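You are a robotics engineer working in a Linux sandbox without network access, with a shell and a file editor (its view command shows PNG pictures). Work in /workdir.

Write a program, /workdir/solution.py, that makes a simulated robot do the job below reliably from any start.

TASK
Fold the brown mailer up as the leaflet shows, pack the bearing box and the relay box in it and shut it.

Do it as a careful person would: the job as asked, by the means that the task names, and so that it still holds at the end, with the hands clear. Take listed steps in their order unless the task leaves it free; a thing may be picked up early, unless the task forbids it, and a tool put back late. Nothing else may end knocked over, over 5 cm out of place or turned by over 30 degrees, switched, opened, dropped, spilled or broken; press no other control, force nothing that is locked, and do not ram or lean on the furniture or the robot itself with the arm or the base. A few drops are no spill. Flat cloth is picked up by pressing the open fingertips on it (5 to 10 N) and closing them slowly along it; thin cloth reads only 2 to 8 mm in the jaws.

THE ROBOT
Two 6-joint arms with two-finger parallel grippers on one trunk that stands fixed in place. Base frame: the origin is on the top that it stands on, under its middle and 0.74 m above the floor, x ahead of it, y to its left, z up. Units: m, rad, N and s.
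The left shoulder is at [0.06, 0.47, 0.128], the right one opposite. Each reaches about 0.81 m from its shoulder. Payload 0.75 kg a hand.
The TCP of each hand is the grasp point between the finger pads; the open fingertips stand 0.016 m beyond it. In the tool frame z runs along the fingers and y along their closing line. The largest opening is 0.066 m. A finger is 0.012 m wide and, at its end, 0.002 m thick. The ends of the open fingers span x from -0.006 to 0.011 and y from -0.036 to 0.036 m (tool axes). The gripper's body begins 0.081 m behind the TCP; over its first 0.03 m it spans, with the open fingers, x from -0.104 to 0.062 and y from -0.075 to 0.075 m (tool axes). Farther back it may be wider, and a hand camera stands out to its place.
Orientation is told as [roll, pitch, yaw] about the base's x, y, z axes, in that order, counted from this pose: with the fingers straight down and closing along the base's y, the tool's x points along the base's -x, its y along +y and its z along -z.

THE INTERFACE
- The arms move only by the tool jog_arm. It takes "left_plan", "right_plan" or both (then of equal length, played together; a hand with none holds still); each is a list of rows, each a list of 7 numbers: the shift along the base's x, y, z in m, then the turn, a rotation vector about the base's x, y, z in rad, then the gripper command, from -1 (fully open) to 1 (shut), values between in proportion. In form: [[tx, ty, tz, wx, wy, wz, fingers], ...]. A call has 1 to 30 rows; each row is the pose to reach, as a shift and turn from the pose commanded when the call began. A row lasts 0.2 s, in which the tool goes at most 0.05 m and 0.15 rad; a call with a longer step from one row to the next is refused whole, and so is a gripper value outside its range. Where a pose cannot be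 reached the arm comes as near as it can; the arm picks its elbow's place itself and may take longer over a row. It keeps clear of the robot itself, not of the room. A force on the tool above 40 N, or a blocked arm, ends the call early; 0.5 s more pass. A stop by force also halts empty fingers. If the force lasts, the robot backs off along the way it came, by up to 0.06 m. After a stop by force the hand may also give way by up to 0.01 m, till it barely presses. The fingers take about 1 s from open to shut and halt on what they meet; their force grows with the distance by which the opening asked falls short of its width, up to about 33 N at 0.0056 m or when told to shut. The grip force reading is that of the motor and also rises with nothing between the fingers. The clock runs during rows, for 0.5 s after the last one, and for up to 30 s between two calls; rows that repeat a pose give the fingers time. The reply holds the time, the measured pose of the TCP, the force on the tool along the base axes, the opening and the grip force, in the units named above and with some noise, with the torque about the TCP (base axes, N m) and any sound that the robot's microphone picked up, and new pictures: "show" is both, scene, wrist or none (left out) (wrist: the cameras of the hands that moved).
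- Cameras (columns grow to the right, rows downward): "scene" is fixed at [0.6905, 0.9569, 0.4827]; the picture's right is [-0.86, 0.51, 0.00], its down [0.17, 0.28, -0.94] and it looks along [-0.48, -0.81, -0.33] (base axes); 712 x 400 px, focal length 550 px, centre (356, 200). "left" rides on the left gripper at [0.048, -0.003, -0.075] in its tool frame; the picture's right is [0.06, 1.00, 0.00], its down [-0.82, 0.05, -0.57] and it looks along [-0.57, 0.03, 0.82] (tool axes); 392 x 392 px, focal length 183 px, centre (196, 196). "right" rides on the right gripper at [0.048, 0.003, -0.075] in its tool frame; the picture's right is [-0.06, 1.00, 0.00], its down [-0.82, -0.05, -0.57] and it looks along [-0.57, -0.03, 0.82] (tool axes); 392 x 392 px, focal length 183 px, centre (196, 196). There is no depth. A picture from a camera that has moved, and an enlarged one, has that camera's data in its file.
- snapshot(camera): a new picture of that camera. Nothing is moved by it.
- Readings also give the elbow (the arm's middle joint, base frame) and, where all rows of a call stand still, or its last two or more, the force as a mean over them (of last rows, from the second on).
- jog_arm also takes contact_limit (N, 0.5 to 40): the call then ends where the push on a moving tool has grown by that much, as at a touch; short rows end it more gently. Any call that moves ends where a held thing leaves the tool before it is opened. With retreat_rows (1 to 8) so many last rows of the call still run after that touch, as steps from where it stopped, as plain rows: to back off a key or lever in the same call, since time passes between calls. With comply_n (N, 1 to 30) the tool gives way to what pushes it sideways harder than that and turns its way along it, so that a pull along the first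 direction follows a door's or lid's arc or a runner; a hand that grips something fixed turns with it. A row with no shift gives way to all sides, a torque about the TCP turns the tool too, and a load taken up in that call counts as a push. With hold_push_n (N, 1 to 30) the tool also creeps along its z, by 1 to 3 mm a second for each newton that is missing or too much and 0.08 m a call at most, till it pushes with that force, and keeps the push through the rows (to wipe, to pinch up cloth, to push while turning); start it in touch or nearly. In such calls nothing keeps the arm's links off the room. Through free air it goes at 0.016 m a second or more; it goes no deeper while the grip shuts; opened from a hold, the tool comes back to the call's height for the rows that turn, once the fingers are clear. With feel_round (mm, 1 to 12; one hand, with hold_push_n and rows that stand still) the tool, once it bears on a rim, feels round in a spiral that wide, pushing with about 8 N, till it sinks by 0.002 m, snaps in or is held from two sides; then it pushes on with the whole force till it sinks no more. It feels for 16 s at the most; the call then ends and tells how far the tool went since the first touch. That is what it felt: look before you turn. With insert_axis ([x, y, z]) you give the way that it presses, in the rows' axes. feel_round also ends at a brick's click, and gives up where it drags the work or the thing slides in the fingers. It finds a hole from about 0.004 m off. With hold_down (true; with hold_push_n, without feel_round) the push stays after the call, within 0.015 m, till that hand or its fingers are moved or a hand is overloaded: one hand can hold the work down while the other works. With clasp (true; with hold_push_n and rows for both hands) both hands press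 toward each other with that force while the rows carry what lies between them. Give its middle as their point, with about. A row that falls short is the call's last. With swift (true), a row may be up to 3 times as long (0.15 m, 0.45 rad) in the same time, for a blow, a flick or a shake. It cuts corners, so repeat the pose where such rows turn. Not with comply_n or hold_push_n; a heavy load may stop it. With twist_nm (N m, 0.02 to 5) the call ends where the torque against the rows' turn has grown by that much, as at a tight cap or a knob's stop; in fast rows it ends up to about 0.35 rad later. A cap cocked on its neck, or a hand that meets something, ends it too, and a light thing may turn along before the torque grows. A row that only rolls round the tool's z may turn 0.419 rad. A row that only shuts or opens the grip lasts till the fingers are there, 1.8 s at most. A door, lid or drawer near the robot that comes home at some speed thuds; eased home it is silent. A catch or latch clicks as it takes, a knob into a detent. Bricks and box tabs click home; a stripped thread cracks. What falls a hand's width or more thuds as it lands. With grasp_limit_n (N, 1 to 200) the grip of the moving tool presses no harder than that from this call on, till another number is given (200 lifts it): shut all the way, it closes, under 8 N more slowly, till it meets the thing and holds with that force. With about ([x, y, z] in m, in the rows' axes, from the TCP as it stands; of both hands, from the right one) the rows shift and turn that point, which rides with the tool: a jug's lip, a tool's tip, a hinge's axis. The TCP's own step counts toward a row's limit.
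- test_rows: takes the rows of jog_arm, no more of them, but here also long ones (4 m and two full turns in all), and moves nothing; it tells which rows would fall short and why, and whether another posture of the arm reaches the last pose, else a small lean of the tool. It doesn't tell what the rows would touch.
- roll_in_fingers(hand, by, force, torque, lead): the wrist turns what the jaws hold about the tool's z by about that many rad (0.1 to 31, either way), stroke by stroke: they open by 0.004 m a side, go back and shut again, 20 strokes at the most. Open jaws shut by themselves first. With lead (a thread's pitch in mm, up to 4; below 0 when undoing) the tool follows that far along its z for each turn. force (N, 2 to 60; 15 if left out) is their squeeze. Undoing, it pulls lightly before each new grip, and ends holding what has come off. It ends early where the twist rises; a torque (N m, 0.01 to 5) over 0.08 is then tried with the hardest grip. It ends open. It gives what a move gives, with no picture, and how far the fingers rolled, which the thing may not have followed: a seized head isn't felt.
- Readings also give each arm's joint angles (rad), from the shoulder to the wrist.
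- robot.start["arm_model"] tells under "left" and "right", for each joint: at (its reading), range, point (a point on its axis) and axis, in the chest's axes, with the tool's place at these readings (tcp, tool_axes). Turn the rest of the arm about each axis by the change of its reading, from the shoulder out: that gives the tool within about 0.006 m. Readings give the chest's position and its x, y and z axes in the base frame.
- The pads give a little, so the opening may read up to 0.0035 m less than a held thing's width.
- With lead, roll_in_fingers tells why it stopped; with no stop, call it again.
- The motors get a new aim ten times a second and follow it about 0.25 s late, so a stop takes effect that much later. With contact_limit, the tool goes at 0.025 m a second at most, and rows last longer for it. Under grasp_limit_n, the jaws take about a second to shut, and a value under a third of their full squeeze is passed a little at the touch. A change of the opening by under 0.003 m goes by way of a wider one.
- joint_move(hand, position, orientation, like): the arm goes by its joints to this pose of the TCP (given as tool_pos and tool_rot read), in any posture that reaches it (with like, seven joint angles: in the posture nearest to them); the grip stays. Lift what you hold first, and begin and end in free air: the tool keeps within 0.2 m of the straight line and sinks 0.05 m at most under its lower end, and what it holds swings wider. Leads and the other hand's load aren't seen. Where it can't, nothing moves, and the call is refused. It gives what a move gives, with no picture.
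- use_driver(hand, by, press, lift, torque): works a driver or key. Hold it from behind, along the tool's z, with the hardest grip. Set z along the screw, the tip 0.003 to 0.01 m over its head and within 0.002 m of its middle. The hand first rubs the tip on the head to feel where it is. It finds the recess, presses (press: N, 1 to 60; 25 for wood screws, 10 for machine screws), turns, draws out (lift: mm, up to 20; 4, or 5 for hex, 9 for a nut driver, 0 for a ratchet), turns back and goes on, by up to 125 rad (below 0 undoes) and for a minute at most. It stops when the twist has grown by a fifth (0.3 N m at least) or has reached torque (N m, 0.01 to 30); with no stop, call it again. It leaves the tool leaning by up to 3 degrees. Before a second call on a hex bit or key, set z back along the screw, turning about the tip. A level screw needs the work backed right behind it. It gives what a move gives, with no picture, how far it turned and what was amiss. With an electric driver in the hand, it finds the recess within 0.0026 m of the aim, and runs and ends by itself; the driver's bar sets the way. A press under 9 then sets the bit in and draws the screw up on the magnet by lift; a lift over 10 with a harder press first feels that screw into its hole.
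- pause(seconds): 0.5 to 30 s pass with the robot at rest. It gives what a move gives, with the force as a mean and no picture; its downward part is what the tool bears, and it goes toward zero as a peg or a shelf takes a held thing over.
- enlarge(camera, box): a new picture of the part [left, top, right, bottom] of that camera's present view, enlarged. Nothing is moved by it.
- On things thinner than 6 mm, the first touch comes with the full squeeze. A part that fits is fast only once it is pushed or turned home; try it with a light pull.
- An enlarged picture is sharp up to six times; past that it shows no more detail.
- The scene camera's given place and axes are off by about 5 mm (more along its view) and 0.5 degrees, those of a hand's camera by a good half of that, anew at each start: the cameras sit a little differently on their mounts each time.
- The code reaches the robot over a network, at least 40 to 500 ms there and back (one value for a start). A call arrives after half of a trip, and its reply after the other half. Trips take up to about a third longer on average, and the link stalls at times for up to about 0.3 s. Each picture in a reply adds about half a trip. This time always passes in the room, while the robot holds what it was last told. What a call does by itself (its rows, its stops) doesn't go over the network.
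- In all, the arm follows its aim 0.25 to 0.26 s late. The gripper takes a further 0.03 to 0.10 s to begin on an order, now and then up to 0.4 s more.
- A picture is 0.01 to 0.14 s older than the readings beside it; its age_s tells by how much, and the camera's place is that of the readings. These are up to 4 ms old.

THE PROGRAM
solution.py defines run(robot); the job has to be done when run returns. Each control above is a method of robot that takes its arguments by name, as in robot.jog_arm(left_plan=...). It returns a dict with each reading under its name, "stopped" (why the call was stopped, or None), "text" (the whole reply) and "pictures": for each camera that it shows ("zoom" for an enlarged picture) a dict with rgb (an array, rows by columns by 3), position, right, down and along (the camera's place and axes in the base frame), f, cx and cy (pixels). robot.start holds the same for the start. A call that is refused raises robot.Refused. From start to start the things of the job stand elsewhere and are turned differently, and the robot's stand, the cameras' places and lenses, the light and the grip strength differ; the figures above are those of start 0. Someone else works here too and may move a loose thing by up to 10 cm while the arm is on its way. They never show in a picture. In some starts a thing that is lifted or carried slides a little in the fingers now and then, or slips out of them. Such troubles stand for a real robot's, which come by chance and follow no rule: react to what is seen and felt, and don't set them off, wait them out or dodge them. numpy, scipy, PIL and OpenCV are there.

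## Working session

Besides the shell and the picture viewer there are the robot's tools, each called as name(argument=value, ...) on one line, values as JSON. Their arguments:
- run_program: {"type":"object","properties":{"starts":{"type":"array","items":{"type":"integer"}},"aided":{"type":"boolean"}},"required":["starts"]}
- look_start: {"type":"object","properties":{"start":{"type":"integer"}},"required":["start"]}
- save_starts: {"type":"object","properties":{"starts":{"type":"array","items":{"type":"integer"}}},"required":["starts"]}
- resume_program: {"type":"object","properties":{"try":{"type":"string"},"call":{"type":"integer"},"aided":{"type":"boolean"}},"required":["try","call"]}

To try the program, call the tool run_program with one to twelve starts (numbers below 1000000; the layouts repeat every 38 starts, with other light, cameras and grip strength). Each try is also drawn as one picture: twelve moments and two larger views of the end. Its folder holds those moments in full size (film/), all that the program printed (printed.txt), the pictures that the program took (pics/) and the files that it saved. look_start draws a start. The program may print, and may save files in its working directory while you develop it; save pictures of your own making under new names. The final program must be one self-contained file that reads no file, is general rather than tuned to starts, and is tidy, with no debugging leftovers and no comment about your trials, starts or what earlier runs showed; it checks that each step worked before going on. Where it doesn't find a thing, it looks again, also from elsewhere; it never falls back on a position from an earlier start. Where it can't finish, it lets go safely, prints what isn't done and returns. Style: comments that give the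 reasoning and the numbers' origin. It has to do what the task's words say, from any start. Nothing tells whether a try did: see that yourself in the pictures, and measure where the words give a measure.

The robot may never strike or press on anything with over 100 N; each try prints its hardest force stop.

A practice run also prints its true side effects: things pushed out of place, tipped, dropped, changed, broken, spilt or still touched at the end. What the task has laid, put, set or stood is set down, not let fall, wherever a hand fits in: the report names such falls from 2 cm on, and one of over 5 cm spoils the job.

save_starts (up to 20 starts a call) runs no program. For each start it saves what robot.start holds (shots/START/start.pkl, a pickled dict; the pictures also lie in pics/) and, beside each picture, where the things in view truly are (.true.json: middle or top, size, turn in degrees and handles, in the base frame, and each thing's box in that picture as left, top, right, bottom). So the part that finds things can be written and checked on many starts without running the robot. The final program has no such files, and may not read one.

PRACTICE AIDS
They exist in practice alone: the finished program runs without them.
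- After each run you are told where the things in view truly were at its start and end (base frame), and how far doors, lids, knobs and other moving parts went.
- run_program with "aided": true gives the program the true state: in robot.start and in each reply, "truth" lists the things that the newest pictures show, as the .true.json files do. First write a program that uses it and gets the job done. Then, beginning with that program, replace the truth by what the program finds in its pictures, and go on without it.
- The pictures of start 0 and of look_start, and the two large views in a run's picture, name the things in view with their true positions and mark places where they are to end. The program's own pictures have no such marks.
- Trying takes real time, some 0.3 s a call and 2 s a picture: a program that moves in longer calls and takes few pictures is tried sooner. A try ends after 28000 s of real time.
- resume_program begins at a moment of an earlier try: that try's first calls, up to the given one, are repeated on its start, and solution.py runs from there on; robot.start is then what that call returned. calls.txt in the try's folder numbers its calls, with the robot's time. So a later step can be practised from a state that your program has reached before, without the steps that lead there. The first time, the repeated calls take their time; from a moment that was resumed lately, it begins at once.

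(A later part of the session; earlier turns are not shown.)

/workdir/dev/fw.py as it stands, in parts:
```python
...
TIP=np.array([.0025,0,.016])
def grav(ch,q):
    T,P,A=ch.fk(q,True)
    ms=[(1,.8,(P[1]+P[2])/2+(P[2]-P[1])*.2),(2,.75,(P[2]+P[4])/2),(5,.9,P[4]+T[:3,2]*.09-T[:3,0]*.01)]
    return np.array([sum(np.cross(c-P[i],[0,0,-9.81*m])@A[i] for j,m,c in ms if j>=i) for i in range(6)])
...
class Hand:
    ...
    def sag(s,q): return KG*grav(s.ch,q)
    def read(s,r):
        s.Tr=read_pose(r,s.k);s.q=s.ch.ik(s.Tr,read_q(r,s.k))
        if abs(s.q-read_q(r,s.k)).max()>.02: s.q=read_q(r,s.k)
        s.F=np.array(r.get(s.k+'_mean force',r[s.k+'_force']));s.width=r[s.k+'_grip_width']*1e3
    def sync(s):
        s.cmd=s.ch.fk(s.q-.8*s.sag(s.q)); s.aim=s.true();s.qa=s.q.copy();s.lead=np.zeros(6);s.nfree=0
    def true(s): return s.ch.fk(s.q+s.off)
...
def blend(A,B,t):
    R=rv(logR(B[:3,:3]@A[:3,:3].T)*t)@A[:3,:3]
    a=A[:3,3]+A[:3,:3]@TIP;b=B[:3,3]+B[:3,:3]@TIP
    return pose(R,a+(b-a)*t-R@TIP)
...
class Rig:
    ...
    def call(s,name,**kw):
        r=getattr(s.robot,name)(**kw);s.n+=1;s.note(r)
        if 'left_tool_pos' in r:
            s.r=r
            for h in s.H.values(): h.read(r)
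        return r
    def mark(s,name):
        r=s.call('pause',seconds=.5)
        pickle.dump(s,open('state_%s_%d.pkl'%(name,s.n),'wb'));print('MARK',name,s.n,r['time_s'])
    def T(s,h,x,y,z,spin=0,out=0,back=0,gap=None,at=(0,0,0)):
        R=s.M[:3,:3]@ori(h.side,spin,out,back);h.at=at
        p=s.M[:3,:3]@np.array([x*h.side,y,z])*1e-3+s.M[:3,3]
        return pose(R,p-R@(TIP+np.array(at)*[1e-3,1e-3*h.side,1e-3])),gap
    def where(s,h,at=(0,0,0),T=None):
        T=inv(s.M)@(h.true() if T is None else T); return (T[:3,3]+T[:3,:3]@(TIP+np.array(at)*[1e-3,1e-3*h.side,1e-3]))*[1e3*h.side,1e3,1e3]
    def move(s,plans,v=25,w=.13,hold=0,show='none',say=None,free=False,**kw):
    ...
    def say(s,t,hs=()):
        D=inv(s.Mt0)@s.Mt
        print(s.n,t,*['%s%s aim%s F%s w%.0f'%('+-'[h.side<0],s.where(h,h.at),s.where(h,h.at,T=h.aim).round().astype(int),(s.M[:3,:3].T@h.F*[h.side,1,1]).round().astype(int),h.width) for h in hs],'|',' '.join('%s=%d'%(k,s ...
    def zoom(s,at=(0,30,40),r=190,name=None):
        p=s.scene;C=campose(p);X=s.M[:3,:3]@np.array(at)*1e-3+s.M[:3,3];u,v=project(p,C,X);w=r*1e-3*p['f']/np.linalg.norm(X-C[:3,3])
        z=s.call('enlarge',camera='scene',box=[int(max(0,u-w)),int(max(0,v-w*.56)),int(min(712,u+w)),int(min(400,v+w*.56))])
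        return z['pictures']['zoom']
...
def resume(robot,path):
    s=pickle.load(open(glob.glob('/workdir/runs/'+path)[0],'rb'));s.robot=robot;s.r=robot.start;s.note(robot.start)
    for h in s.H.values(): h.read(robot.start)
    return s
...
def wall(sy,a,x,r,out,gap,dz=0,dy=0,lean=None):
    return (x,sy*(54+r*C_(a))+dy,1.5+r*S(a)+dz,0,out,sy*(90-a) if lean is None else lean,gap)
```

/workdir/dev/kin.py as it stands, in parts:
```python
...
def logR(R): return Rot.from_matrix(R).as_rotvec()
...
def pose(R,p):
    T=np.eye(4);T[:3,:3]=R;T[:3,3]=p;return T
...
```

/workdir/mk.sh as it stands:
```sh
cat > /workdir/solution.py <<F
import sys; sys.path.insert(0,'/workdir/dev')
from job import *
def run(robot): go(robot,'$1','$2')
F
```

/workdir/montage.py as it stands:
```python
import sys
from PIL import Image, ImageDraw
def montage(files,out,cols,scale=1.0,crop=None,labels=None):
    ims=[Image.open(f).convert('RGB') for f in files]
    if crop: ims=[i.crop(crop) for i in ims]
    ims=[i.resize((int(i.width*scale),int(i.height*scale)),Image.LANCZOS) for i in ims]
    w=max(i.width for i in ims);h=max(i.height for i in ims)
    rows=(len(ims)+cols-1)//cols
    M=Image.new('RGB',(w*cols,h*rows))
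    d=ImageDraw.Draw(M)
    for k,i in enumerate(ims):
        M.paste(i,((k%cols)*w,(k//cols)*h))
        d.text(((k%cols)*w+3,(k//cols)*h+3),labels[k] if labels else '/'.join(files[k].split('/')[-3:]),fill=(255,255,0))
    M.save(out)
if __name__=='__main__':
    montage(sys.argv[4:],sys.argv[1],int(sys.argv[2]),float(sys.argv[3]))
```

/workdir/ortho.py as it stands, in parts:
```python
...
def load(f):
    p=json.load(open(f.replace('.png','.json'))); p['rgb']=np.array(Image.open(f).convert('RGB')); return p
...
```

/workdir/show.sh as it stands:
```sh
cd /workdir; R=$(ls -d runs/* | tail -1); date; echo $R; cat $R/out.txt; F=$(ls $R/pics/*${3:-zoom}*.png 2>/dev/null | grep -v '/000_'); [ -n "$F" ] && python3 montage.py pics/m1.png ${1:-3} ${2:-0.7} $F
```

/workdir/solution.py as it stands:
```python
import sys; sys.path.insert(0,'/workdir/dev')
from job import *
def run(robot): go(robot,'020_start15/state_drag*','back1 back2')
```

resume_program(try="020_start15", call=14, aided=true)

```text
start 15: the program ran to its end; ended at 43 s after 12 calls; force stops 0; side effects: none; picture: runs/023_start15/film.png
truly, at the start (base frame, m): brown mailer middle [0.168, -0.023, 0.002], turned 90.0 degrees; bearing box middle [0.031, -0.185, 0.008], turned 96.0 degrees; brown mailer inside top [0.164, -0.023, 0.003], turned 90.0 degrees; relay box middle [0.049, 0.185, 0.009], turned -166.0 degrees; brown mailer right front ear middle [0.25, 0.09, 0.002], turned to -0.0 degrees (shut 90.0, open 0.0); brown mailer front wall middle [0.251, -0.023, 0.002], turned to 0.0 degrees (shut 90.0, open 0.0); brown mailer left front ear middle [0.249, -0.137, 0.002], turned to -0.0 degrees (shut 90.0, open 0.0); brown mailer right outer wall middle [0.168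, 0.1, 0.002], turned to -0.0 degrees (shut 90.0, open 0.0); brown mailer right wall top middle [0.168, 0.133, 0.002], turned to 0.0 degrees (shut 90.0, open 0.0); brown mailer left inner wall middle [0.167, -0.211, 0.002], turned to 0.0 degrees (shut 90.0, open 0.0); brown mailer right inner wall middle [0.168, 0.165, 0.002], turned to 0.0 degrees (shut 90.0, open 0.0); brown mailer left wall top middle [0.167, -0.179, 0.002], turned to 0.0 degrees (shut 90.0, open 0.0); brown mailer left outer wall middle [0.167, -0.146, 0.002], turned to -0.0 degrees (shut 90.0, open 0.0); brown mailer right back ear middle [0.086, 0.091, 0.002], turned to 0.0 degrees (shut 90.0, open 0.0); brown mailer back wall middle [0.084, -0.023, 0.002], turned to -0.0 degrees (shut 90.0, open 0.0); brown mailer left back ear middle [0.085, -0.137, 0.002], turned to 0.0 degrees (shut 90.0, open 0.0)
truly, at the end (base frame, m): brown mailer middle [0.317, -0.008, 0.002], turned 89.0 degrees; bearing box middle [0.031, -0.185, 0.008], turned 96.0 degrees; brown mailer inside top [0.313, -0.008, 0.003], turned 89.0 degrees; relay box middle [0.049, 0.185, 0.009], turned -166.0 degrees; brown mailer left back ear middle [0.232, -0.12, 0.002], turned to 0.5 degrees (shut 90.0, open 0.0); brown mailer left wall top middle [0.314, -0.164, 0.002], turned to 0.7 degrees (shut 90.0, open 0.0); brown mailer right back ear middle [0.237, 0.107, 0.002], turned to 0.0 degrees (shut 90.0, open 0.0); brown mailer left inner wall middle [0.313, -0.196, 0.002], turned to -0.0 degrees (shut 90.0, open 0.0); brown mailer right wall top middle [0.32, 0.148, 0.002], turned to 0.5 degrees (shut 90.0, open 0.0); brown mailer right inner wall middle [0.32, 0.18, 0.002], turned to -0.0 degrees (shut 90.0, open 0.0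); brown mailer left outer wall middle [0.314, -0.131, 0.002], turned to -0.0 degrees (shut 90.0, open 0.0); brown mailer right outer wall middle [0.319, 0.115, 0.002], turned to -0.0 degrees (shut 90.0, open 0.0); brown mailer left lid wing middle [0.149, -0.109, 0.002], turned to 0.2 degrees (shut 90.0, open 0.0); brown mailer right lid wing middle [0.153, 0.099, 0.002], turned to 0.2 degrees (shut 90.0, open 0.0); brown mailer left front ear middle [0.397, -0.123, 0.002], turned to 0.1 degrees (shut 90.0, open 0.0); brown mailer right front ear middle [0.401, 0.104, 0.002], turned to 0.1 degrees (shut 90.0, open 0.0)
truly, parts that move: brown mailer right front ear turns from 90 (shut) to 0 (open) degrees: -0 at the start, -0 to 0.1 on the way, 0.1 at the end; brown mailer front wall turns from 90 (shut) to 0 (open) degrees: 0 at the start, 0 to 0.1 on the way, 0.1 at the end; brown mailer left front ear turns from 90 (shut) to 0 (open) degrees: -0 at the start, -0 to 0.1 on the way, 0.1 at the end; brown mailer right outer wall turns from 90 (shut) to 0 (open) degrees: -0 at the start, -0 to -0 on the way, -0 at the end; brown mailer right wall top turns from 90 (shut) to 0 (open) degrees: 0 at the start, 0 to 0.5 on the way, 0.5 at the end; brown mailer left inner wall turns from 90 (shut) to 0 (open) degrees: 0 at the start, 0 to 0 on the way, -0 at the end; brown mailer right inner wall turns from 90 (shut) to 0 (open) degrees: 0 at the start, 0 to 0 on the way, -0 at the end; brown mailer left wall top turns from 90 (shut) to 0 (open) degrees: 0 at the start, 0 to 0.7 on the way, 0.7 at the end
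```

```bash
cd /workdir; sh show.sh 3 0.7
```

```text
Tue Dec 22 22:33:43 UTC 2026
runs/023_start15
18 over +[110.   49.7   8.7] aim[108  48  11] F[10  6  0] w66 -[108.   48.4  10.6] aim[108  48  11] F[-2 -1  4] w66 |  | M [0 0] 0 t0
19 press +[106.8  46.4   6.1] aim[108  48  -6] F[14  7 28] w66 -[107.3  48.1   4.7] aim[108  48  -6] F[10  3 31] w66 |  | M [-4 -2] -1 t0
20 pinch +[105.3  46.8   6. ] aim[108  48  -6] F[21 12 23] w61 -[107.3  49.7   4. ] aim[108  48  -6] F[21 11 23] w60 |  | M [-5  0] -1 t0
21 roll +[105.   40.2   4.9] aim[108  48  -7] F[12  6 14] w49 -[107.1  44.2   2.9] aim[108  48  -7] F[13  7 18] w49 |  | M [-5 -1] -1 t0
22 roll +[104.8  40.2   3.6] aim[108  48  -9] F[10  6 13] w48 -[106.3  44.2   1.8] aim[108  48  -9] F[11  7 15] w49 |  | M [-5 -1] -1 t0
23 roll +[104.2  40.7   2.9] aim[108  48 -10] F[10  6 12] w48 -[106.2  44.6   0.7] aim[108  48 -10] F[ 9  7 14] w49 |  | M [-5 -1] -1 t0
25 off +[166.4  25.6  61.2] aim[170  28  60] F[-9 -8 -1] w66 -[170.6  26.9  59.5] aim[170  28  60] F[-10  -8  -2] w66 |  | M [-6 -4] -1 t0
FAILED back1
```

View /workdir/pics/m1.png

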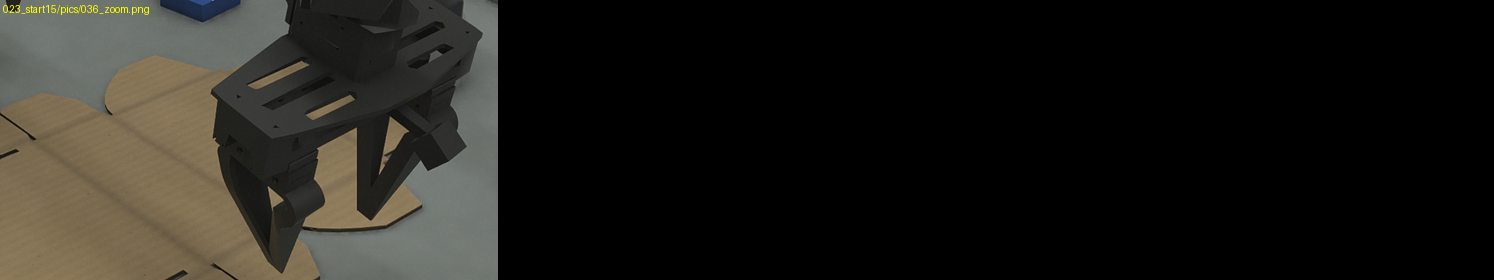

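```bash
cd /workdir/dev; cat > ident4.py <<'E'
from fw import *
np.set_printoptions(precision=3)
g=pickle.load(open(glob.glob('../runs/008_start15/state_cal*')[0],'rb'))
X=[];Y=[];G=[]
for run in('017','019','021','022','023'):
    f=open(glob.glob('../runs/%s*/log.pkl'%run)[0],'rb');prev={}
    while 1:
        try: n,a,c,r=pickle.load(f)
        except EOFError: break
        for k,h in g.H.items():
            h.read(r);T,J=h.ch.jac(h.q);tau=J.T@np.r_[r[k+'_force'],r[k+'_moment']]
            if k in prev and k+'_plan' in a:
                row=np.array(a[k+'_plan'][-1]);C0=prev[k][0];C1=pose(rv(row[3:6])@C0[:3,:3],C0[:3,3]+row[:3])
                d=(h.q-h.ch.ik(C1,h.q))-(prev[k][1]-h.ch.ik(C0,prev[k][1]))
                if np.linalg.norm(row[:3])<.03 and np.linalg.norm(row[3:6])<.3: X.append(tau-prev[k][2]);Y.append(d);G.append(grav(h.ch,h.q)-grav(h.ch,prev[k][1]))
            prev[k]=(c[k][0],h.q,tau)
X,Y,G=map(np.array,(X,Y,G));print(len(X))
for j in range(6):
    A=np.c_[X[:,j],G[:,j]];w=np.linalg.lstsq(A,Y[:,j],rcond=None)[0];print(j,w*1e3,'res',(A@w-Y[:,j]).std()*1e3,'of',Y[:,j].std()*1e3)
E
python3 ident4.py
```

```text
89
0 [4.822 0.   ] res 4.037072614143951 of 4.667423461710027
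1 [2.818 1.399] res 5.497130910270201 of 10.523844438024524
2 [ 2.198 10.138] res 3.205978834331343 of 6.242773881524759
3 [8.191 0.104] res 3.4813911621877796 of 4.071321394594223
4 [ 3.453 21.728] res 8.494857223883683 of 9.530333829281522
5 [ 60.322 111.749] res 6.524064245343446 of 9.613034143250399
```

```bash
cd /workdir; cat >> dev/job.py <<'E'
def s_t2(g):
    H=(g.P,g.N);rng=np.random.default_rng(0);D=[]
    g.move({h:[(130,0,11,0,5,0,66)] for h in H})
    g.move({h:[(135,3,-5,0,5,0,66)] for h in H},v=5,say='p')
    prev=np.zeros(6)
    for i in range(30):
        d=rng.uniform(-1,1,6)*[.004,.008,.003,.03,.03,.06]
        r=g.call('jog_arm',**{h.k+'_plan':[[*(d-prev),-1]] for h in H});prev=d
        D.append((d,{h.k:h.cmd for h in H},{k:x for k,x in r.items() if k!='pictures'}))
        if r['stopped']: print(r['stopped']);break
    pickle.dump(D,open('stiff.pkl','wb'))
E
sh mk.sh '020_start15/state_drag*' 't2'
cat > dev/ident4.py <<'E'
from fw import *
np.set_printoptions(precision=3)
g=pickle.load(open(glob.glob('../runs/008_start15/state_cal*')[0],'rb'))
D=pickle.load(open(glob.glob('../runs/*/stiff.pkl')[-1],'rb'))
for k,h in g.H.items():
    X=[];Y=[]
    for d,c,r in D:
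        h.read(r);T,J=h.ch.jac(h.q);X.append(J.T@np.r_[r[k+'_force'],r[k+'_moment']])
        Y.append(h.q-h.ch.ik(pose(rv(d[3:])@c[k][:3,:3],c[k][:3,3]+d[:3]),h.q))
    X,Y=np.array(X),np.array(Y)
    for j in range(6):
        w=np.polyfit(Y[:,j],X[:,j],1);print(k,j,'kp %.0f corr %.2f sd %.1f'%(w[0],np.corrcoef(Y[:,j],X[:,j])[0,1],Y[:,j].std()*1e3))
E
```

```text
(no output)
```

resume_program(try="020_start15", call=14, aided=true)

```text
start 15: the program ran to its end; ended at 56 s after 33 calls; force stops 0; side effects: spares mailer right side is still touched; spares mailer left side is still touched; picture: runs/024_start15/film.png
truly, at the start (base frame, m): brown mailer middle [0.168, -0.023, 0.002], turned 90.0 degrees; bearing box middle [0.031, -0.185, 0.008], turned 96.0 degrees; brown mailer inside top [0.164, -0.023, 0.003], turned 90.0 degrees; relay box middle [0.049, 0.185, 0.009], turned -166.0 degrees; brown mailer right front ear middle [0.25, 0.09, 0.002], turned to -0.0 degrees (shut 90.0, open 0.0); brown mailer front wall middle [0.251, -0.023, 0.002], turned to 0.0 degrees (shut 90.0, open 0.0); brown mailer left front ear middle [0.249, -0.137, 0.002], turned to -0.0 degrees (shut 90.0, open 0.0); brown mailer right outer wall middle [0.168, 0.1, 0.002], turned to -0.0 degrees (shut 90.0, open 0.0); brown mailer right wall top middle [0.168, 0.133, 0.002], turned to 0.0 degrees (shut 90.0, open 0.0); brown mailer left inner wall middle [0.167, -0.211, 0.002], turned to 0.0 degrees (shut 90.0, open 0.0); brown mailer right inner wall middle [0.168, 0.165, 0.002], turned to 0.0 degrees (shut 90.0, open 0.0); brown mailer left wall top middle [0.167, -0.179, 0.002], turned to 0.0 degrees (shut 90.0, open 0.0); brown mailer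 left outer wall middle [0.167, -0.146, 0.002], turned to -0.0 degrees (shut 90.0, open 0.0); brown mailer right back ear middle [0.086, 0.091, 0.002], turned to 0.0 degrees (shut 90.0, open 0.0); brown mailer back wall middle [0.084, -0.023, 0.002], turned to -0.0 degrees (shut 90.0, open 0.0); brown mailer left back ear middle [0.085, -0.137, 0.002], turned to 0.0 degrees (shut 90.0, open 0.0)
truly, at the end (base frame, m): brown mailer middle [0.316, -0.004, 0.001], turned 90.0 degrees; bearing box middle [0.031, -0.185, 0.008], turned 96.0 degrees; brown mailer inside top [0.312, -0.004, 0.003], turned 90.0 degrees; relay box middle [0.049, 0.185, 0.009], turned -166.0 degrees; brown mailer left outer wall middle [0.316, -0.127, 0.001], turned to -0.1 degrees (shut 90.0, open 0.0); brown mailer right outer wall middle [0.315, 0.119, 0.001], turned to -0.1 degrees (shut 90.0, open 0.0); brown mailer right wall top middle [0.315, 0.152, 0.001], turned to 1.4 degrees (shut 90.0, open 0.0); brown mailer left wall top middle [0.316, -0.16, 0.001], turned to 1.3 degrees (shut 90.0, open 0.0); brown mailer right inner wall middle [0.315, 0.184, 0.002], turned to -0.0 degrees (shut 90.0, open 0.0); brown mailer left inner wall middle [0.316, -0.192, 0.002], turned to -0.0 degrees (shut 90.0, open 0.0); brown mailer left back ear middle [0.234, -0.118, 0.003], turned to 0.2 degrees (shut 90.0, open 0.0); brown mailer left front ear middle [0.398, -0.117, -0.001], turned to 0.1 degrees (shut 90.0, open 0.0); brown mailer right front ear middle [0.397, 0.11, -0.001], turned to 0.1 degrees (shut 90.0, open 0.0); brown mailer right back ear middle [0.233, 0.109, 0.003], turned to 0.0 degrees (shut 90.0, open 0.0); brown mailer front wall middle [0.399, -0.004, -0.001], turned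 to 0.1 degrees (shut 90.0, open 0.0); brown mailer back wall middle [0.232, -0.004, 0.003], turned to -0.1 degrees (shut 90.0, open 0.0)
truly, parts that move: brown mailer right front ear turns from 90 (shut) to 0 (open) degrees: -0 at the start, -0 to 0.1 on the way, 0.1 at the end; brown mailer front wall turns from 90 (shut) to 0 (open) degrees: 0 at the start, 0 to 0.1 on the way, 0.1 at the end; brown mailer left front ear turns from 90 (shut) to 0 (open) degrees: -0 at the start, -0 to 0.1 on the way, 0.1 at the end; brown mailer right outer wall turns from 90 (shut) to 0 (open) degrees: -0 at the start, -0.2 to -0 on the way, -0.1 at the end; brown mailer right wall top turns from 90 (shut) to 0 (open) degrees: 0 at the start, 0 to 1.5 on the way, 1.4 at the end; brown mailer left inner wall turns from 90 (shut) to 0 (open) degrees: 0 at the start, 0 to 0 on the way, -0 at the end; brown mailer right inner wall turns from 90 (shut) to 0 (open) degrees: 0 at the start, 0 to 0 on the way, -0 at the end; brown mailer left wall top turns from 90 (shut) to 0 (open) degrees: 0 at the start, 0 to 1.5 on the way, 1.3 at the end
```

```bash
cd /workdir; sh show.sh; cd dev; python3 ident4.py
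```

```text
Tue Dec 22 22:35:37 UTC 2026
runs/024_start15
16 p +[131.2   2.    5.8] aim[135   3  -5] F[-2 -3 21] w66 -[131.7   1.4   3.8] aim[135   3  -5] F[-3 -2 18] w66 |  | M [0 0] 0 t0
MARK t2 47 55.7
left 0 kp 62 corr 0.75 sd 5.6
left 1 kp 77 corr 0.36 sd 7.5
left 2 kp 318 corr 0.93 sd 9.8
left 3 kp 40 corr 0.77 sd 6.5
left 4 kp 80 corr 0.39 sd 9.5
left 5 kp 9 corr 0.90 sd 25.1
right 0 kp 66 corr 0.89 sd 7.8
right 1 kp 34 corr 0.14 sd 6.3
right 2 kp 323 corr 0.93 sd 8.2
right 3 kp 38 corr 0.75 sd 7.3
right 4 kp 20 corr 0.16 sd 11.7
right 5 kp 8 corr 0.84 sd 22.7
```

```bash
cd /workdir/dev; cat >> ident4.py <<'E'
    A=np.c_[Y,np.ones(len(Y))];W=np.linalg.lstsq(A,X,rcond=None)[0];print(W[:6].T.round(0),(A@W-X).std(0),X.std(0))
Q=[]
for d,c,r in D: h.read(r);Q.append(h.q)
print(np.c_[Y[:12,[1,2,4]]*1e3,X[:12,[1,2,4]],(np.array(Q)-Q[0])[:12,[1,2,4]]*1e3].round(1))
E
python3 ident4.py | grep -v kp
```

```text
[[ 73.  38.  29.  18.  17.  -2.]
 [ 50. 209. 179.   8. -65.  -2.]
 [129.  49. 366.   8.  27.   0.]
 [ 15.   8.  -3.  33.  -2.   2.]
 [ 49. -47. 157.   3.  49.  -2.]
 [ -1.   4.   4.  17.   2.   8.]] [0.263 0.469 1.005 0.123 0.454 0.051] [0.466 1.613 3.334 0.342 1.948 0.254]
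[[ 64. -19. -10.   8.   1.   0.]
 [ 46. 155. 143. -25. -76.  -4.]
 [ 44. -61. 297. -50.   6.  -7.]
 [ 15.  -3. -10.  28.  -2.   4.]
 [ 10. -94. 124. -20.  44.  -6.]
 [ -7.   3.   1.  13.  -2.   9.]] [0.242 0.508 0.892 0.143 0.379 0.063] [0.582 1.544 2.829 0.366 1.506 0.222]
[[-15.9  -2.3  -5.2  -5.8  -1.6   1.1   0.    0.    0. ]
 [ -4.7 -12.8  28.4  -7.   -3.1   1.   -1.7   3.6 -14.2]
 [ -1.8  -8.9 -10.8  -4.8  -4.3  -1.1  -2.4   4.3  -6.5]
 [-13.9  -6.8   3.6  -6.5  -1.7   1.1  -2.3   3.8  -6.5]
 [ -0.3  -8.8   8.3  -5.7  -5.3  -1.1 -16.1  28.  -39.5]
 [-16.   -4.1  10.4  -7.   -1.6   1.9 -18.3  30.7 -44.5]
 [-11.9   9.6   3.2  -4.4   1.4   2.5   0.2  -1.5  -1.3]
 [ -7.7 -15.6  14.8  -8.4  -6.3  -0.5 -24.2  38.3 -63.1]
 [ -8.5   1.8   0.9  -4.5   0.3   1.8   6.  -11.2  11.5]
 [ -5.2 -18.6   7.6  -7.1  -5.9  -0.8 -30.3  47.3 -70.3]
 [-16.   -7.8  -5.3  -5.9  -2.    0.8 -27.9  43.9 -68.2]
 [-16.4   5.3   3.1  -6.2   1.    2.8   8.1 -13.8   9.6]]
```

```bash
cd /workdir; cat >> dev/fw.py <<'E'

# ---- second motion layer: goals with force feed-forward
from collections import namedtuple
class W(namedtuple('W','x y z spin out back gap at push',defaults=(0,0,0,66,0,(0,0,0)))):
    def but(s,**k): return s._replace(**k)
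    def by(s,dx=0,dy=0,dz=0,**k): return s._replace(x=s.x+dx,y=s.y+dy,z=s.z+dz,**k)
COMP=np.array([20,3.8,4.,16,26,100])*1e-3
Hand.bias=np.zeros(3);Hand.wrench=np.zeros(6);Hand.goal=None
def command(s,T,wr):
    q=s.ch.ik(pose(T[:3,:3],T[:3,3]+s.bias),s.qa+s.off)-s.off; s.lead=np.clip(s.lead+5*(q-s.qa),-FR,FR);s.qa=q
    if (q<s.ch.range[:,0]+.03).any() or (q>s.ch.range[:,1]-.03).any(): raise RuntimeError('limit %s %s'%(s.k,q.round(2).tolist()))
    s.worst=np.minimum(getattr(s,'worst',q),q)
    return s.ch.fk(q+s.lead-s.sag(q)+COMP*(s.ch.jac(q+s.off)[1].T@wr))
def go2(s,plans,v=25,w=.13,hold=0,show='none',say=None,free=0,**kw):
    seq={}
    for h,way in plans.items():
        A=h.aim;g=h.gap;wa=h.wrench;L=[]
        for p in([way] if isinstance(way,W) else way):
            B,_=s.T(h,*p[:7],(0,p.at,0));F=s.M[:3,:3]@(np.array(p.push)*[h.side,1,1]);wb=np.r_[F,np.cross(B[:3,:3]@(TIP+[0,p.at*1e-3*h.side,0]),F)]
            n=int(max(np.linalg.norm(B[:3,3]-A[:3,3])*1e3/v,np.linalg.norm(logR(B[:3,:3]@A[:3,:3].T))/w,abs(p.gap-g)/14,np.linalg.norm(wb-wa)/8)*.999)+1
            L+=[(blend(A,B,t),g+(p.gap-g)*t,wa+(wb-wa)*t) for t in np.arange(1,n+1)/n];A=B;g=p.gap;wa=wb;h.goal=p
        seq[h]=L
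    n=max(map(len,seq.values()))+hold
    for h in seq: seq[h]+=[seq[h][-1]]*(n-len(seq[h]))
    for i in range(0,n,30):
        a={};last={}
        for h,L in seq.items():
            rows=[]
            for T,g,wr in L[i:i+30]:
                C=command(h,T,wr);rows.append([*(C[:3,3]-h.cmd[:3,3]),*logR(C[:3,:3]@h.cmd[:3,:3].T),float(np.clip(1-g/33,-1,1))])
            a[h.k+'_plan']=np.round(rows,6).tolist();last[h]=(C,T,g,wr)
        r=s.call('jog_arm',show=show if i+30>=n else 'none',**a,**kw)
        for h in seq: h.cmd,h.aim,h.gap,h.wrench=last[h]
        extra=[l for l in r['text'].split('\n') if l.split(':')[0] not in r or not(l.startswith(('left_','right_','chest','time_s','stops so far')) or 'joints allow' in l)]
        with open('log.pkl','ab') as f: pickle.dump((s.n,a,{h.k:(h.cmd,h.off) for h in s.H.values()},{k:x for k,x in r.items() if k!='pictures'}),f)
        if r['stopped'] or extra: print('  !!',s.n,extra)
        if r['stopped']:
            for h in s.H.values(): h.sync();h.wrench=np.zeros(6);h.bias=np.zeros(3)
            break
    for h in seq:
        if h.worst[1]<-.3 or h.worst[2]<.5 or h.worst[4]<.25: print('  posture',h.k,np.round(h.worst[[1,2,4]],2).tolist())
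        h.worst=h.qa
        if free and not r['stopped'] and not extra: h.bias=h.bias+free*(h.aim-h.true())[:3,3]
    if say is not None: s.say(say,list(plans))
    return r
Rig.go=go2
E
cat > dev/job.py <<'E'
from fw import *
import sys
def truth(g): g.M=g.M@inv(g.Mt0)@g.Mt;g.Mt0=g.Mt.copy()
def here(g,h,**k):
    x,y,z=g.where(h,(0,h.goal.at,0));return h.goal.but(x=x,y=y,z=z,**k)
def press(g,goals,f,say='press'):
    g.go({h:[p.by(dz=30),p.by(dz=8)] for h,p in goals.items()},free=.6)
    g.go({h:[p.by(dz=1),p.but(push=(0,0,-8))] for h,p in goals.items()},v=4,say='touch')
    g.go({h:here(g,h,push=(0,0,-f)) for h in goals},say=say)
def pinch_roll(g,H,sy,x=106,top=42,f=11,spin=0):
    s=sy*(-1 if spin else 1)
    press(g,{h:W(x,sy*48.5,4,spin,1,2.2*sy,66,33*s) for h in H},22)
    g.go({h:h.goal.but(gap=48,at=31*s,push=(0,-2*sy,-22)) for h in H},hold=3,say='pinch',grasp_limit_n=f)
    for b in(14,28,top): g.go({h:h.goal.but(back=-sy*b,at=(31-b/20)*s,push=(0,-2*sy,-20)) for h in H},w=.06,say='roll')
    g.go({h:here(g,h,push=(0,0,0)) for h in H})
    g.go({h:[h.goal.by(dz=3),h.goal.by(dz=3,gap=66),h.goal.by(0,-sy*20,30,gap=66),h.goal.by(50,-sy*20,60,gap=66,back=0)] for h in H},say='off',grasp_limit_n=200)
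def s_back1(g):
    pinch_roll(g,[g.N],1);g.zoom((60,100,50),150)
    return g.ang['back']<8
def s_park(g): g.go({g.P:W(190,30,80,0,10)},free=.5)
def scoop(g,A,sy,x=118,o=25):
    lo=W(155,sy*101,7,0,o,42*sy,44,-22*sy)
    g.go({A:[lo.by(10,0,25),lo]},free=.6,say='beside')
    g.go({A:lo.but(x=x)},v=10,say='under')
    g.go({A:[W(*wall(sy,48,x,36,o,14)),W(*wall(sy,48,x-3,22,o,14))]},v=5,say='astride')
    g.go({A:A.goal.but(gap=0)},hold=2,say='grip')
def s_back2(g):
    B,A=g.P,g.N;truth(g)
    scoop(g,A,1)
    g.zoom((0,100,50),200)
    g.go({A:[W(*wall(1,t,115,22,25,0,dz=-1)) for t in np.linspace(48,80,5)]},say='up')
    M=g.M;g.M=pose(Rz(np.pi/2),[.2,0,0]);g.go({A:A.goal},v=10,say='moved');g.M=M;truth(g);g.say('rel',[A])
    g.zoom((0,50,70),230)
def go(robot,src,stages):
    sys.stdout=open('out.txt','w',buffering=1)
    g=resume(robot,src)
    for s in stages.split():
        if globals()['s_'+s](g): print('FAILED',s);return
        g.mark(s)
E
sh mk.sh '020_start15/state_drag*' 'park back1 back2'
```

```text
(no output)
```

resume_program(try="020_start15", call=14, aided=true)

```text
start 15: the program ran to its end; ended at 46 s after 12 calls; force stops 0; side effects: none; picture: runs/025_start15/film.png
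truly, at the start (base frame, m): brown mailer middle [0.168, -0.023, 0.002], turned 90.0 degrees; bearing box middle [0.031, -0.185, 0.008], turned 96.0 degrees; brown mailer inside top [0.164, -0.023, 0.003], turned 90.0 degrees; relay box middle [0.049, 0.185, 0.009], turned -166.0 degrees; brown mailer right front ear middle [0.25, 0.09, 0.002], turned to -0.0 degrees (shut 90.0, open 0.0); brown mailer front wall middle [0.251, -0.023, 0.002], turned to 0.0 degrees (shut 90.0, open 0.0); brown mailer left front ear middle [0.249, -0.137, 0.002], turned to -0.0 degrees (shut 90.0, open 0.0); brown mailer right outer wall middle [0.168, 0.1, 0.002], turned to -0.0 degrees (shut 90.0, open 0.0); brown mailer right wall top middle [0.168, 0.133, 0.002], turned to 0.0 degrees (shut 90.0, open 0.0); brown mailer left inner wall middle [0.167, -0.211, 0.002], turned to 0.0 degrees (shut 90.0, open 0.0); brown mailer right inner wall middle [0.168, 0.165, 0.002], turned to 0.0 degrees (shut 90.0, open 0.0); brown mailer left wall top middle [0.167, -0.179, 0.002], turned to 0.0 degrees (shut 90.0, open 0.0); brown mailer left outer wall middle [0.167, -0.146, 0.002], turned to -0.0 degrees (shut 90.0, open 0.0); brown mailer right back ear middle [0.086, 0.091, 0.002], turned to 0.0 degrees (shut 90.0, open 0.0); brown mailer back wall middle [0.084, -0.023, 0.002], turned to -0.0 degrees (shut 90.0, open 0.0); brown mailer left back ear middle [0.085, -0.137, 0.002], turned to 0.0 degrees (shut 90.0, open 0.0)
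truly, at the end (base frame, m): brown mailer middle [0.316, 0.0, 0.002], turned 91.0 degrees; bearing box middle [0.031, -0.185, 0.008], turned 96.0 degrees; brown mailer inside top [0.312, 0.0, 0.003], turned 91.0 degrees; relay box middle [0.049, 0.185, 0.009], turned -166.0 degrees; brown mailer left back ear middle [0.236, -0.115, 0.002], turned to 0.4 degrees (shut 90.0, open 0.0); brown mailer left wall top middle [0.319, -0.156, 0.002], turned to 0.7 degrees (shut 90.0, open 0.0); brown mailer right inner wall middle [0.312, 0.188, 0.002], turned to -0.0 degrees (shut 90.0, open 0.0); brown mailer left inner wall middle [0.32, -0.188, 0.002], turned to -0.0 degrees (shut 90.0, open 0.0); brown mailer left outer wall middle [0.318, -0.123, 0.002], turned to -0.0 degrees (shut 90.0, open 0.0); brown mailer right wall top middle [0.312, 0.156, 0.002], turned to 0.5 degrees (shut 90.0, open 0.0); brown mailer right outer wall middle [0.313, 0.123, 0.002], turned to 0.0 degrees (shut 90.0, open 0.0); brown mailer right back ear middle [0.231, 0.112, 0.002], turned to 0.0 degrees (shut 90.0, open 0.0); brown mailer left lid wing middle [0.152, -0.107, 0.002], turned to 0.2 degrees (shut 90.0, open 0.0); brown mailer right front ear middle [0.395, 0.116, 0.002], turned to 0.1 degrees (shut 90.0, open 0.0); brown mailer left front ear middle [0.4, -0.112, 0.002], turned to 0.1 degrees (shut 90.0, open 0.0); brown mailer back wall middle [0.232, -0.002, 0.002], turned to 0.0 degrees (shut 90.0, open 0.0)
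truly, parts that move: brown mailer right front ear turns from 90 (shut) to 0 (open) degrees: -0 at the start, -0 to 0.1 on the way, 0.1 at the end; brown mailer front wall turns from 90 (shut) to 0 (open) degrees: 0 at the start, 0 to 0.1 on the way, 0.1 at the end; brown mailer left front ear turns from 90 (shut) to 0 (open) degrees: -0 at the start, -0 to 0.1 on the way, 0.1 at the end; brown mailer right outer wall turns from 90 (shut) to 0 (open) degrees: -0 at the start, -0.2 to -0 on the way, 0 at the end; brown mailer right wall top turns from 90 (shut) to 0 (open) degrees: 0 at the start, 0 to 0.5 on the way, 0.5 at the end; brown mailer left inner wall turns from 90 (shut) to 0 (open) degrees: 0 at the start, 0 to 0 on the way, -0 at the end; brown mailer right inner wall turns from 90 (shut) to 0 (open) degrees: 0 at the start, 0 to 0 on the way, -0 at the end; brown mailer left wall top turns from 90 (shut) to 0 (open) degrees: 0 at the start, 0 to 0.7 on the way, 0.7 at the end
```

```bash
cd /workdir; sh show.sh 3 0.7
```

```text
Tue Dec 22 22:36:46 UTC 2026
runs/025_start15
MARK park 16 30.3
18 touch -[107.3  49.1   3.4] aim[106  48   4] F[ 1  2 14] w66 |  | M [0 0] 0 t0
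19 press -[107.1  49.4   3.3] aim[107  49   3] F[-4 -3 21] w66 |  | M [0 0] 0 t0
20 pinch -[107.7  49.2   3.3] aim[107  49   3] F[ 6  6 21] w60 |  | M [0 1] 0 t0
21 roll -[107.6  43.8   2.3] aim[107  49   3] F[ 7  5 20] w48 |  | M [0 1] 0 t0
22 roll -[107.6  43.9   0.8] aim[107  49   3] F[ 9  7 19] w46 |  | M [0 1] 0 t0
23 roll -[107.5  44.1  -0.3] aim[107  49   3] F[12 11 23] w44 |  | M [0 1] 0 t0
25 off -[156.7  25.1  57.2] aim[158  24  60] F[-10  -7  -1] w66 |  | M [ 2 -3] 1 t0
FAILED back1
```

View /workdir/pics/m1.png

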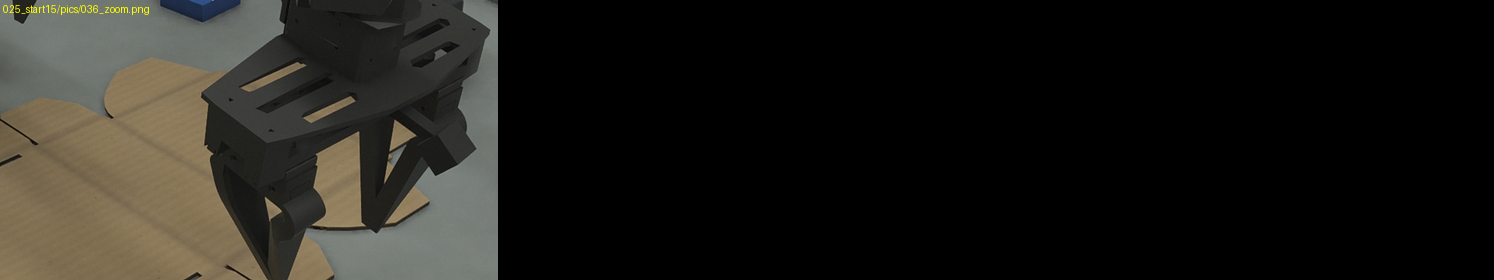

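```bash
cd /workdir; cat >> dev/job.py <<'E'
def s_t1(g):
    h=g.N
    for x,t,f,gap,w,o in((106,2.2,11,48,.015,1),(106,3.5,11,48,.015,1),(106,3.5,11,48,.06,1),(106,3.5,16,48,.015,1),(106,3.5,200,58,.015,1),(106,3.5,200,57,.06,1),(106,5,11,48,.015,1),(102,3.5,11,48,.015,1),(106,3.5,11,48,.015,-5),(106,3.5,6,48,.015,1)):
        truth(g);print('TRY',x,t,f,gap,w,o,end=' ')
        press(g,{h:W(x,48.5,4,0,o,t,66,33)},22,say=None)
        g.go({h:h.goal.but(gap=gap,at=31,push=(0,-2,-22))},hold=3,grasp_limit_n=f)
        for b in(t,-4,-10):
            g.go({h:h.goal.but(back=b)},w=w)
            print('  ',b,'w%.1f'%h.width,g.r[h.k+'_grip_force'],'z %.1f %.1f'%(g.where(h,(0,h.width/2,0))[2],g.where(h,(0,-h.width/2,0))[2]),g.ang['back'],g.ang['bear-'],end=' |')
        print()
        g.go({h:h.goal.but(back=t)});g.go({h:[h.goal.by(dz=4,push=(0,0,0)),h.goal.by(dz=10,push=(0,0,0),gap=66,at=33)]})
E
sed -i "s/,v=4,say='touch')/,v=4)/" dev/job.py
sh mk.sh '020_start15/state_drag*' 'park t1'
```

```text
(no output)
```

resume_program(try="020_start15", call=14, aided=true)

```text
start 15: the program ran to its end; ended at 156 s after 93 calls; force stops 0; side effects: spares mailer left back ear is still touched; spares mailer left side is still touched; spares mailer left dust is still touched; picture: runs/026_start15/film.png
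truly, at the start (base frame, m): brown mailer middle [0.168, -0.023, 0.002], turned 90.0 degrees; bearing box middle [0.031, -0.185, 0.008], turned 96.0 degrees; brown mailer inside top [0.164, -0.023, 0.003], turned 90.0 degrees; relay box middle [0.049, 0.185, 0.009], turned -166.0 degrees; brown mailer right front ear middle [0.25, 0.09, 0.002], turned to -0.0 degrees (shut 90.0, open 0.0); brown mailer front wall middle [0.251, -0.023, 0.002], turned to 0.0 degrees (shut 90.0, open 0.0); brown mailer left front ear middle [0.249, -0.137, 0.002], turned to -0.0 degrees (shut 90.0, open 0.0); brown mailer right outer wall middle [0.168, 0.1, 0.002], turned to -0.0 degrees (shut 90.0, open 0.0); brown mailer right wall top middle [0.168, 0.133, 0.002], turned to 0.0 degrees (shut 90.0, open 0.0); brown mailer left inner wall middle [0.167, -0.211, 0.002], turned to 0.0 degrees (shut 90.0, open 0.0); brown mailer right inner wall middle [0.168, 0.165, 0.002], turned to 0.0 degrees (shut 90.0, open 0.0); brown mailer left wall top middle [0.167, -0.179, 0.002], turned to 0.0 degrees (shut 90.0, open 0.0); brown mailer left outer wall middle [0.167, -0.146, 0.002], turned to -0.0 degrees (shut 90.0, open 0.0); brown mailer right back ear middle [0.086, 0.091, 0.002], turned to 0.0 degrees (shut 90.0, open 0.0); brown mailer back wall middle [0.084, -0.023, 0.002], turned to -0.0 degrees (shut 90.0, open 0.0); brown mailer left back ear middle [0.085, -0.137, 0.002], turned to 0.0 degrees (shut 90.0, open 0.0)
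truly, at the end (base frame, m): brown mailer middle [0.34, 0.021, 0.008], turned 89.0 degrees; bearing box middle [0.031, -0.185, 0.008], turned 96.0 degrees; brown mailer inside top [0.336, 0.021, 0.009], turned 89.0 degrees; relay box middle [0.049, 0.185, 0.009], turned -166.0 degrees; brown mailer left back ear middle [0.257, -0.092, 0.012], turned to -0.6 degrees (shut 90.0, open 0.0); brown mailer left lid wing middle [0.173, -0.081, 0.011], turned to 0.3 degrees (shut 90.0, open 0.0); brown mailer left outer wall middle [0.339, -0.102, 0.012], turned to -2.6 degrees (shut 90.0, open 0.0); brown mailer left wall top middle [0.338, -0.135, 0.012], turned to 1.3 degrees (shut 90.0, open 0.0); brown mailer back wall middle [0.256, 0.022, 0.008], turned to -0.6 degrees (shut 90.0, open 0.0); brown mailer right back ear middle [0.259, 0.135, 0.003], turned to 1.3 degrees (shut 90.0, open 0.0); brown mailer right wall top middle [0.341, 0.177, 0.002], turned to 1.0 degrees (shut 90.0, open 0.0); brown mailer right inner wall middle [0.341, 0.209, 0.002], turned to 0.8 degrees (shut 90.0, open 0.0); brown mailer right outer wall middle [0.341, 0.144, 0.003], turned to 0.4 degrees (shut 90.0, open 0.0); brown mailer left inner wall middle [0.338, -0.167, 0.013], turned to 1.3 degrees (shut 90.0, open 0.0); brown mailer lid middle [0.174, 0.022, 0.007], turned to -0.4 degrees (shut 90.0, open 0.0); brown mailer right lid wing middle [0.175, 0.126, 0.003], turned to 1.3 degrees (shut 90.0, open 0.0)
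truly, parts that move: brown mailer right front ear turns from 90 (shut) to 0 (open) degrees: -0 at the start, -0 to 0.1 on the way, 0.1 at the end; brown mailer front wall turns from 90 (shut) to 0 (open) degrees: 0 at the start, 0 to 0.1 on the way, 0.1 at the end; brown mailer left front ear turns from 90 (shut) to 0 (open) degrees: -0 at the start, -0 to 0.1 on the way, 0.1 at the end; brown mailer right outer wall turns from 90 (shut) to 0 (open) degrees: -0 at the start, -0.2 to 2 on the way, 0.4 at the end; brown mailer right wall top turns from 90 (shut) to 0 (open) degrees: 0 at the start, 0 to 1.1 on the way, 1 at the end; brown mailer left inner wall turns from 90 (shut) to 0 (open) degrees: 0 at the start, 0 to 2 on the way, 1.3 at the end; brown mailer right inner wall turns from 90 (shut) to 0 (open) degrees: 0 at the start, 0 to 0.9 on the way, 0.8 at the end; brown mailer left wall top turns from 90 (shut) to 0 (open) degrees: 0 at the start, 0 to 2.6 on the way, 1.3 at the end
```

```bash
cd /workdir; sh show.sh 3 0.7
```

```text
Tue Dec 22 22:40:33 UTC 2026
runs/026_start15
MARK park 16 30.3
TRY 106 2.2 11 48 0.015 1    2.2 w60.5 10.7 z 3.3 0.8 0.0 0.4 |   -4 w60.5 9.8 z 3.2 7.4 5.9 4.7 |   -10 w48.0 0.0 z 3.4 11.5 0.2 0.5 |
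TRY 106 3.5 11 48 0.015 1    3.5 w54.4 10.5 z 3.0 0.5 0.1 0.1 |   -4 w54.1 10.2 z 3.5 7.6 6.3 4.1 |   -10 w54.1 9.7 z 3.3 12.9 9.1 13.0 |
TRY 106 3.5 11 48 0.06 1    3.5 w50.6 6.0 z 3.3 0.7 0.1 -0.1 |   -4 w50.6 5.9 z 3.3 7.1 7.1 -0.8 |   -10 w46.1 0.1 z 3.3 11.6 0.3 -0.1 |
TRY 106 3.5 16 48 0.015 1    3.5 w51.5 6.9 z 3.1 0.6 0.1 -0.0 |   -4 w51.2 5.9 z 3.2 7.3 7.2 -0.7 |   -10 w46.7 0.1 z 1.5 10.1 0.1 0.2 |
TRY 106 3.5 200 58 0.015 1    3.5 w59.2 1.5 z 3.1 0.4 -1.3 -0.3 |   -4 w57.3 0.0 z 1.1 5.4 0.1 0.4 |   -10 w57.0 0.2 z 1.4 11.5 0.1 1.0 |
TRY 106 3.5 200 57 0.06 1    3.5 w57.6 0.7 z 3.2 0.6 -0.3 0.5 |   -4 w55.7 0.1 z 1.1 5.5 0.1 0.4 |   -10 w55.0 0.1 z 1.3 11.3 0.1 0.9 |
TRY 106 5 11 48 0.015 1    5 w51.5 10.8 z 4.0 0.6 -0.4 -0.3 |   -4 w51.5 10.4 z 0.7 5.0 7.5 -0.6 |   -10 w51.2 10.6 z 0.9 10.1 13.1 -1.0 |
TRY 102 3.5 11 48 0.015 1    3.5 w51.8 9.9 z 3.1 0.7 -0.3 -0.6 |   -4 w51.5 9.7 z 0.7 4.7 7.4 -0.6 |   -10 w51.5 9.3 z 1.1 10.5 13.5 -1.0 |
TRY 106 3.5 11 48 0.015 -5    3.5 w51.8 10.6 z 3.1 1.1 -1.5 4.6 |   -4 w51.5 10.0 z 1.2 5.5 6.6 1.8 |   -10 w51.2 9.8 z 1.5 10.9 12.2 1.3 |
TRY 106 3.5 6 48 0.015 1    3.5 w52.2 3.8 z 2.6 0.6 -0.4 -0.2 |   -4 w51.5 4.5 z 0.9 5.1 6.9 1.0 |   -10 w51.2 5.0 z 1.0 10.3 12.5 0.6 |
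MARK t1 107 156.1
```

```bash
cd /workdir; python3 - <<'E'
s=open('dev/job.py').read()
s=s[:s.index('def s_t1')]+'''def s_t1(g):
    h=g.N
    for x,t,f,w,o,o2 in((106,2.2,9,.04,0,-10),(106,2.2,9,.04,-8,-8),(102,2.2,9,.04,0,-6),(102,1.5,9,.04,0,-6),(102,2.2,6,.04,0,-6),(102,2.2,9,.04,-6,-6),(102,2.2,9,.04,0,0),(110,2.2,9,.04,0,-15),(100,2.2,9,.04,0,-6),(106,1.8,30,.04,0,0)):
        truth(g);print('TRY',x,t,f,w,o,o2,end=' ')
        press(g,{h:W(x,48.5,4,0,o,t,66,33)},22,say=None)
        g.go({h:h.goal.but(gap=48,at=31,push=(0,-2,-22))},hold=3,grasp_limit_n=f)
        for b in(t,-10):
            g.go({h:h.goal.but(back=b,out=o if b>0 else o2)},w=w)
            print('  ',b,'w%.1f'%h.width,g.r[h.k+'_grip_force'],'x %.1f z %.1f %.1f'%(*g.where(h,(0,h.width/2,0))[::2],g.where(h,(0,-h.width/2,0))[2]),g.ang['back'],g.ang['bear-'],end=' |')
        print()
        g.go({h:[h.goal.by(dz=5,push=(0,0,0)),h.goal.by(dz=5,push=(0,0,0),gap=66,at=33)]},hold=2)
'''
open('dev/job.py','w').write(s)
E
```

```text
(no output)
```

resume_program(try="020_start15", call=14, aided=true)

```text
start 15: the program ran to its end; ended at 130 s after 73 calls; force stops 0; side effects: none; picture: runs/027_start15/film.png
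truly, at the start (base frame, m): brown mailer middle [0.168, -0.023, 0.002], turned 90.0 degrees; bearing box middle [0.031, -0.185, 0.008], turned 96.0 degrees; brown mailer inside top [0.164, -0.023, 0.003], turned 90.0 degrees; relay box middle [0.049, 0.185, 0.009], turned -166.0 degrees; brown mailer right front ear middle [0.25, 0.09, 0.002], turned to -0.0 degrees (shut 90.0, open 0.0); brown mailer front wall middle [0.251, -0.023, 0.002], turned to 0.0 degrees (shut 90.0, open 0.0); brown mailer left front ear middle [0.249, -0.137, 0.002], turned to -0.0 degrees (shut 90.0, open 0.0); brown mailer right outer wall middle [0.168, 0.1, 0.002], turned to -0.0 degrees (shut 90.0, open 0.0); brown mailer right wall top middle [0.168, 0.133, 0.002], turned to 0.0 degrees (shut 90.0, open 0.0); brown mailer left inner wall middle [0.167, -0.211, 0.002], turned to 0.0 degrees (shut 90.0, open 0.0); brown mailer right inner wall middle [0.168, 0.165, 0.002], turned to 0.0 degrees (shut 90.0, open 0.0); brown mailer left wall top middle [0.167, -0.179, 0.002], turned to 0.0 degrees (shut 90.0, open 0.0); brown mailer left outer wall middle [0.167, -0.146, 0.002], turned to -0.0 degrees (shut 90.0, open 0.0); brown mailer right back ear middle [0.086, 0.091, 0.002], turned to 0.0 degrees (shut 90.0, open 0.0); brown mailer back wall middle [0.084, -0.023, 0.002], turned to -0.0 degrees (shut 90.0, open 0.0); brown mailer left back ear middle [0.085, -0.137, 0.002], turned to 0.0 degrees (shut 90.0, open 0.0)
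truly, at the end (base frame, m): brown mailer middle [0.319, -0.005, 0.001], turned 88.0 degrees; bearing box middle [0.031, -0.185, 0.008], turned 96.0 degrees; brown mailer inside top [0.315, -0.005, 0.003], turned 88.0 degrees; relay box middle [0.049, 0.185, 0.009], turned -166.0 degrees; brown mailer left back ear middle [0.233, -0.116, 0.004], turned to 4.9 degrees (shut 90.0, open 0.0); brown mailer left lid wing middle [0.15, -0.102, 0.002], turned to 0.1 degrees (shut 90.0, open 0.0); brown mailer left outer wall middle [0.315, -0.128, 0.001], turned to 0.0 degrees (shut 90.0, open 0.0); brown mailer left wall top middle [0.313, -0.161, 0.001], turned to 0.6 degrees (shut 90.0, open 0.0); brown mailer right inner wall middle [0.326, 0.183, 0.002], turned to -0.0 degrees (shut 90.0, open 0.0); brown mailer back wall middle [0.236, -0.002, 0.002], turned to -0.3 degrees (shut 90.0, open 0.0); brown mailer right wall top middle [0.325, 0.151, 0.001], turned to 0.5 degrees (shut 90.0, open 0.0); brown mailer left inner wall middle [0.312, -0.193, 0.002], turned to -0.0 degrees (shut 90.0, open 0.0); brown mailer right outer wall middle [0.324, 0.118, 0.001], turned to 0.0 degrees (shut 90.0, open 0.0); brown mailer right back ear middle [0.241, 0.112, 0.002], turned to 0.0 degrees (shut 90.0, open 0.0); brown mailer lid middle [0.154, 0.001, 0.002], turned to -0.3 degrees (shut 90.0, open 0.0); brown mailer left front ear middle [0.397, -0.122, 0.001], turned to 0.1 degrees (shut 90.0, open 0.0)
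truly, parts that move: brown mailer right front ear turns from 90 (shut) to 0 (open) degrees: -0 at the start, -0 to 0.1 on the way, 0.1 at the end; brown mailer front wall turns from 90 (shut) to 0 (open) degrees: 0 at the start, 0 to 0.1 on the way, 0.1 at the end; brown mailer left front ear turns from 90 (shut) to 0 (open) degrees: -0 at the start, -0 to 0.1 on the way, 0.1 at the end; brown mailer right outer wall turns from 90 (shut) to 0 (open) degrees: -0 at the start, -0 to -0 on the way, 0 at the end; brown mailer right wall top turns from 90 (shut) to 0 (open) degrees: 0 at the start, 0 to 0.5 on the way, 0.5 at the end; brown mailer left inner wall turns from 90 (shut) to 0 (open) degrees: 0 at the start, 0 to 0 on the way, -0 at the end; brown mailer right inner wall turns from 90 (shut) to 0 (open) degrees: 0 at the start, 0 to 0 on the way, -0 at the end; brown mailer left wall top turns from 90 (shut) to 0 (open) degrees: 0 at the start, 0 to 0.7 on the way, 0.6 at the end
```

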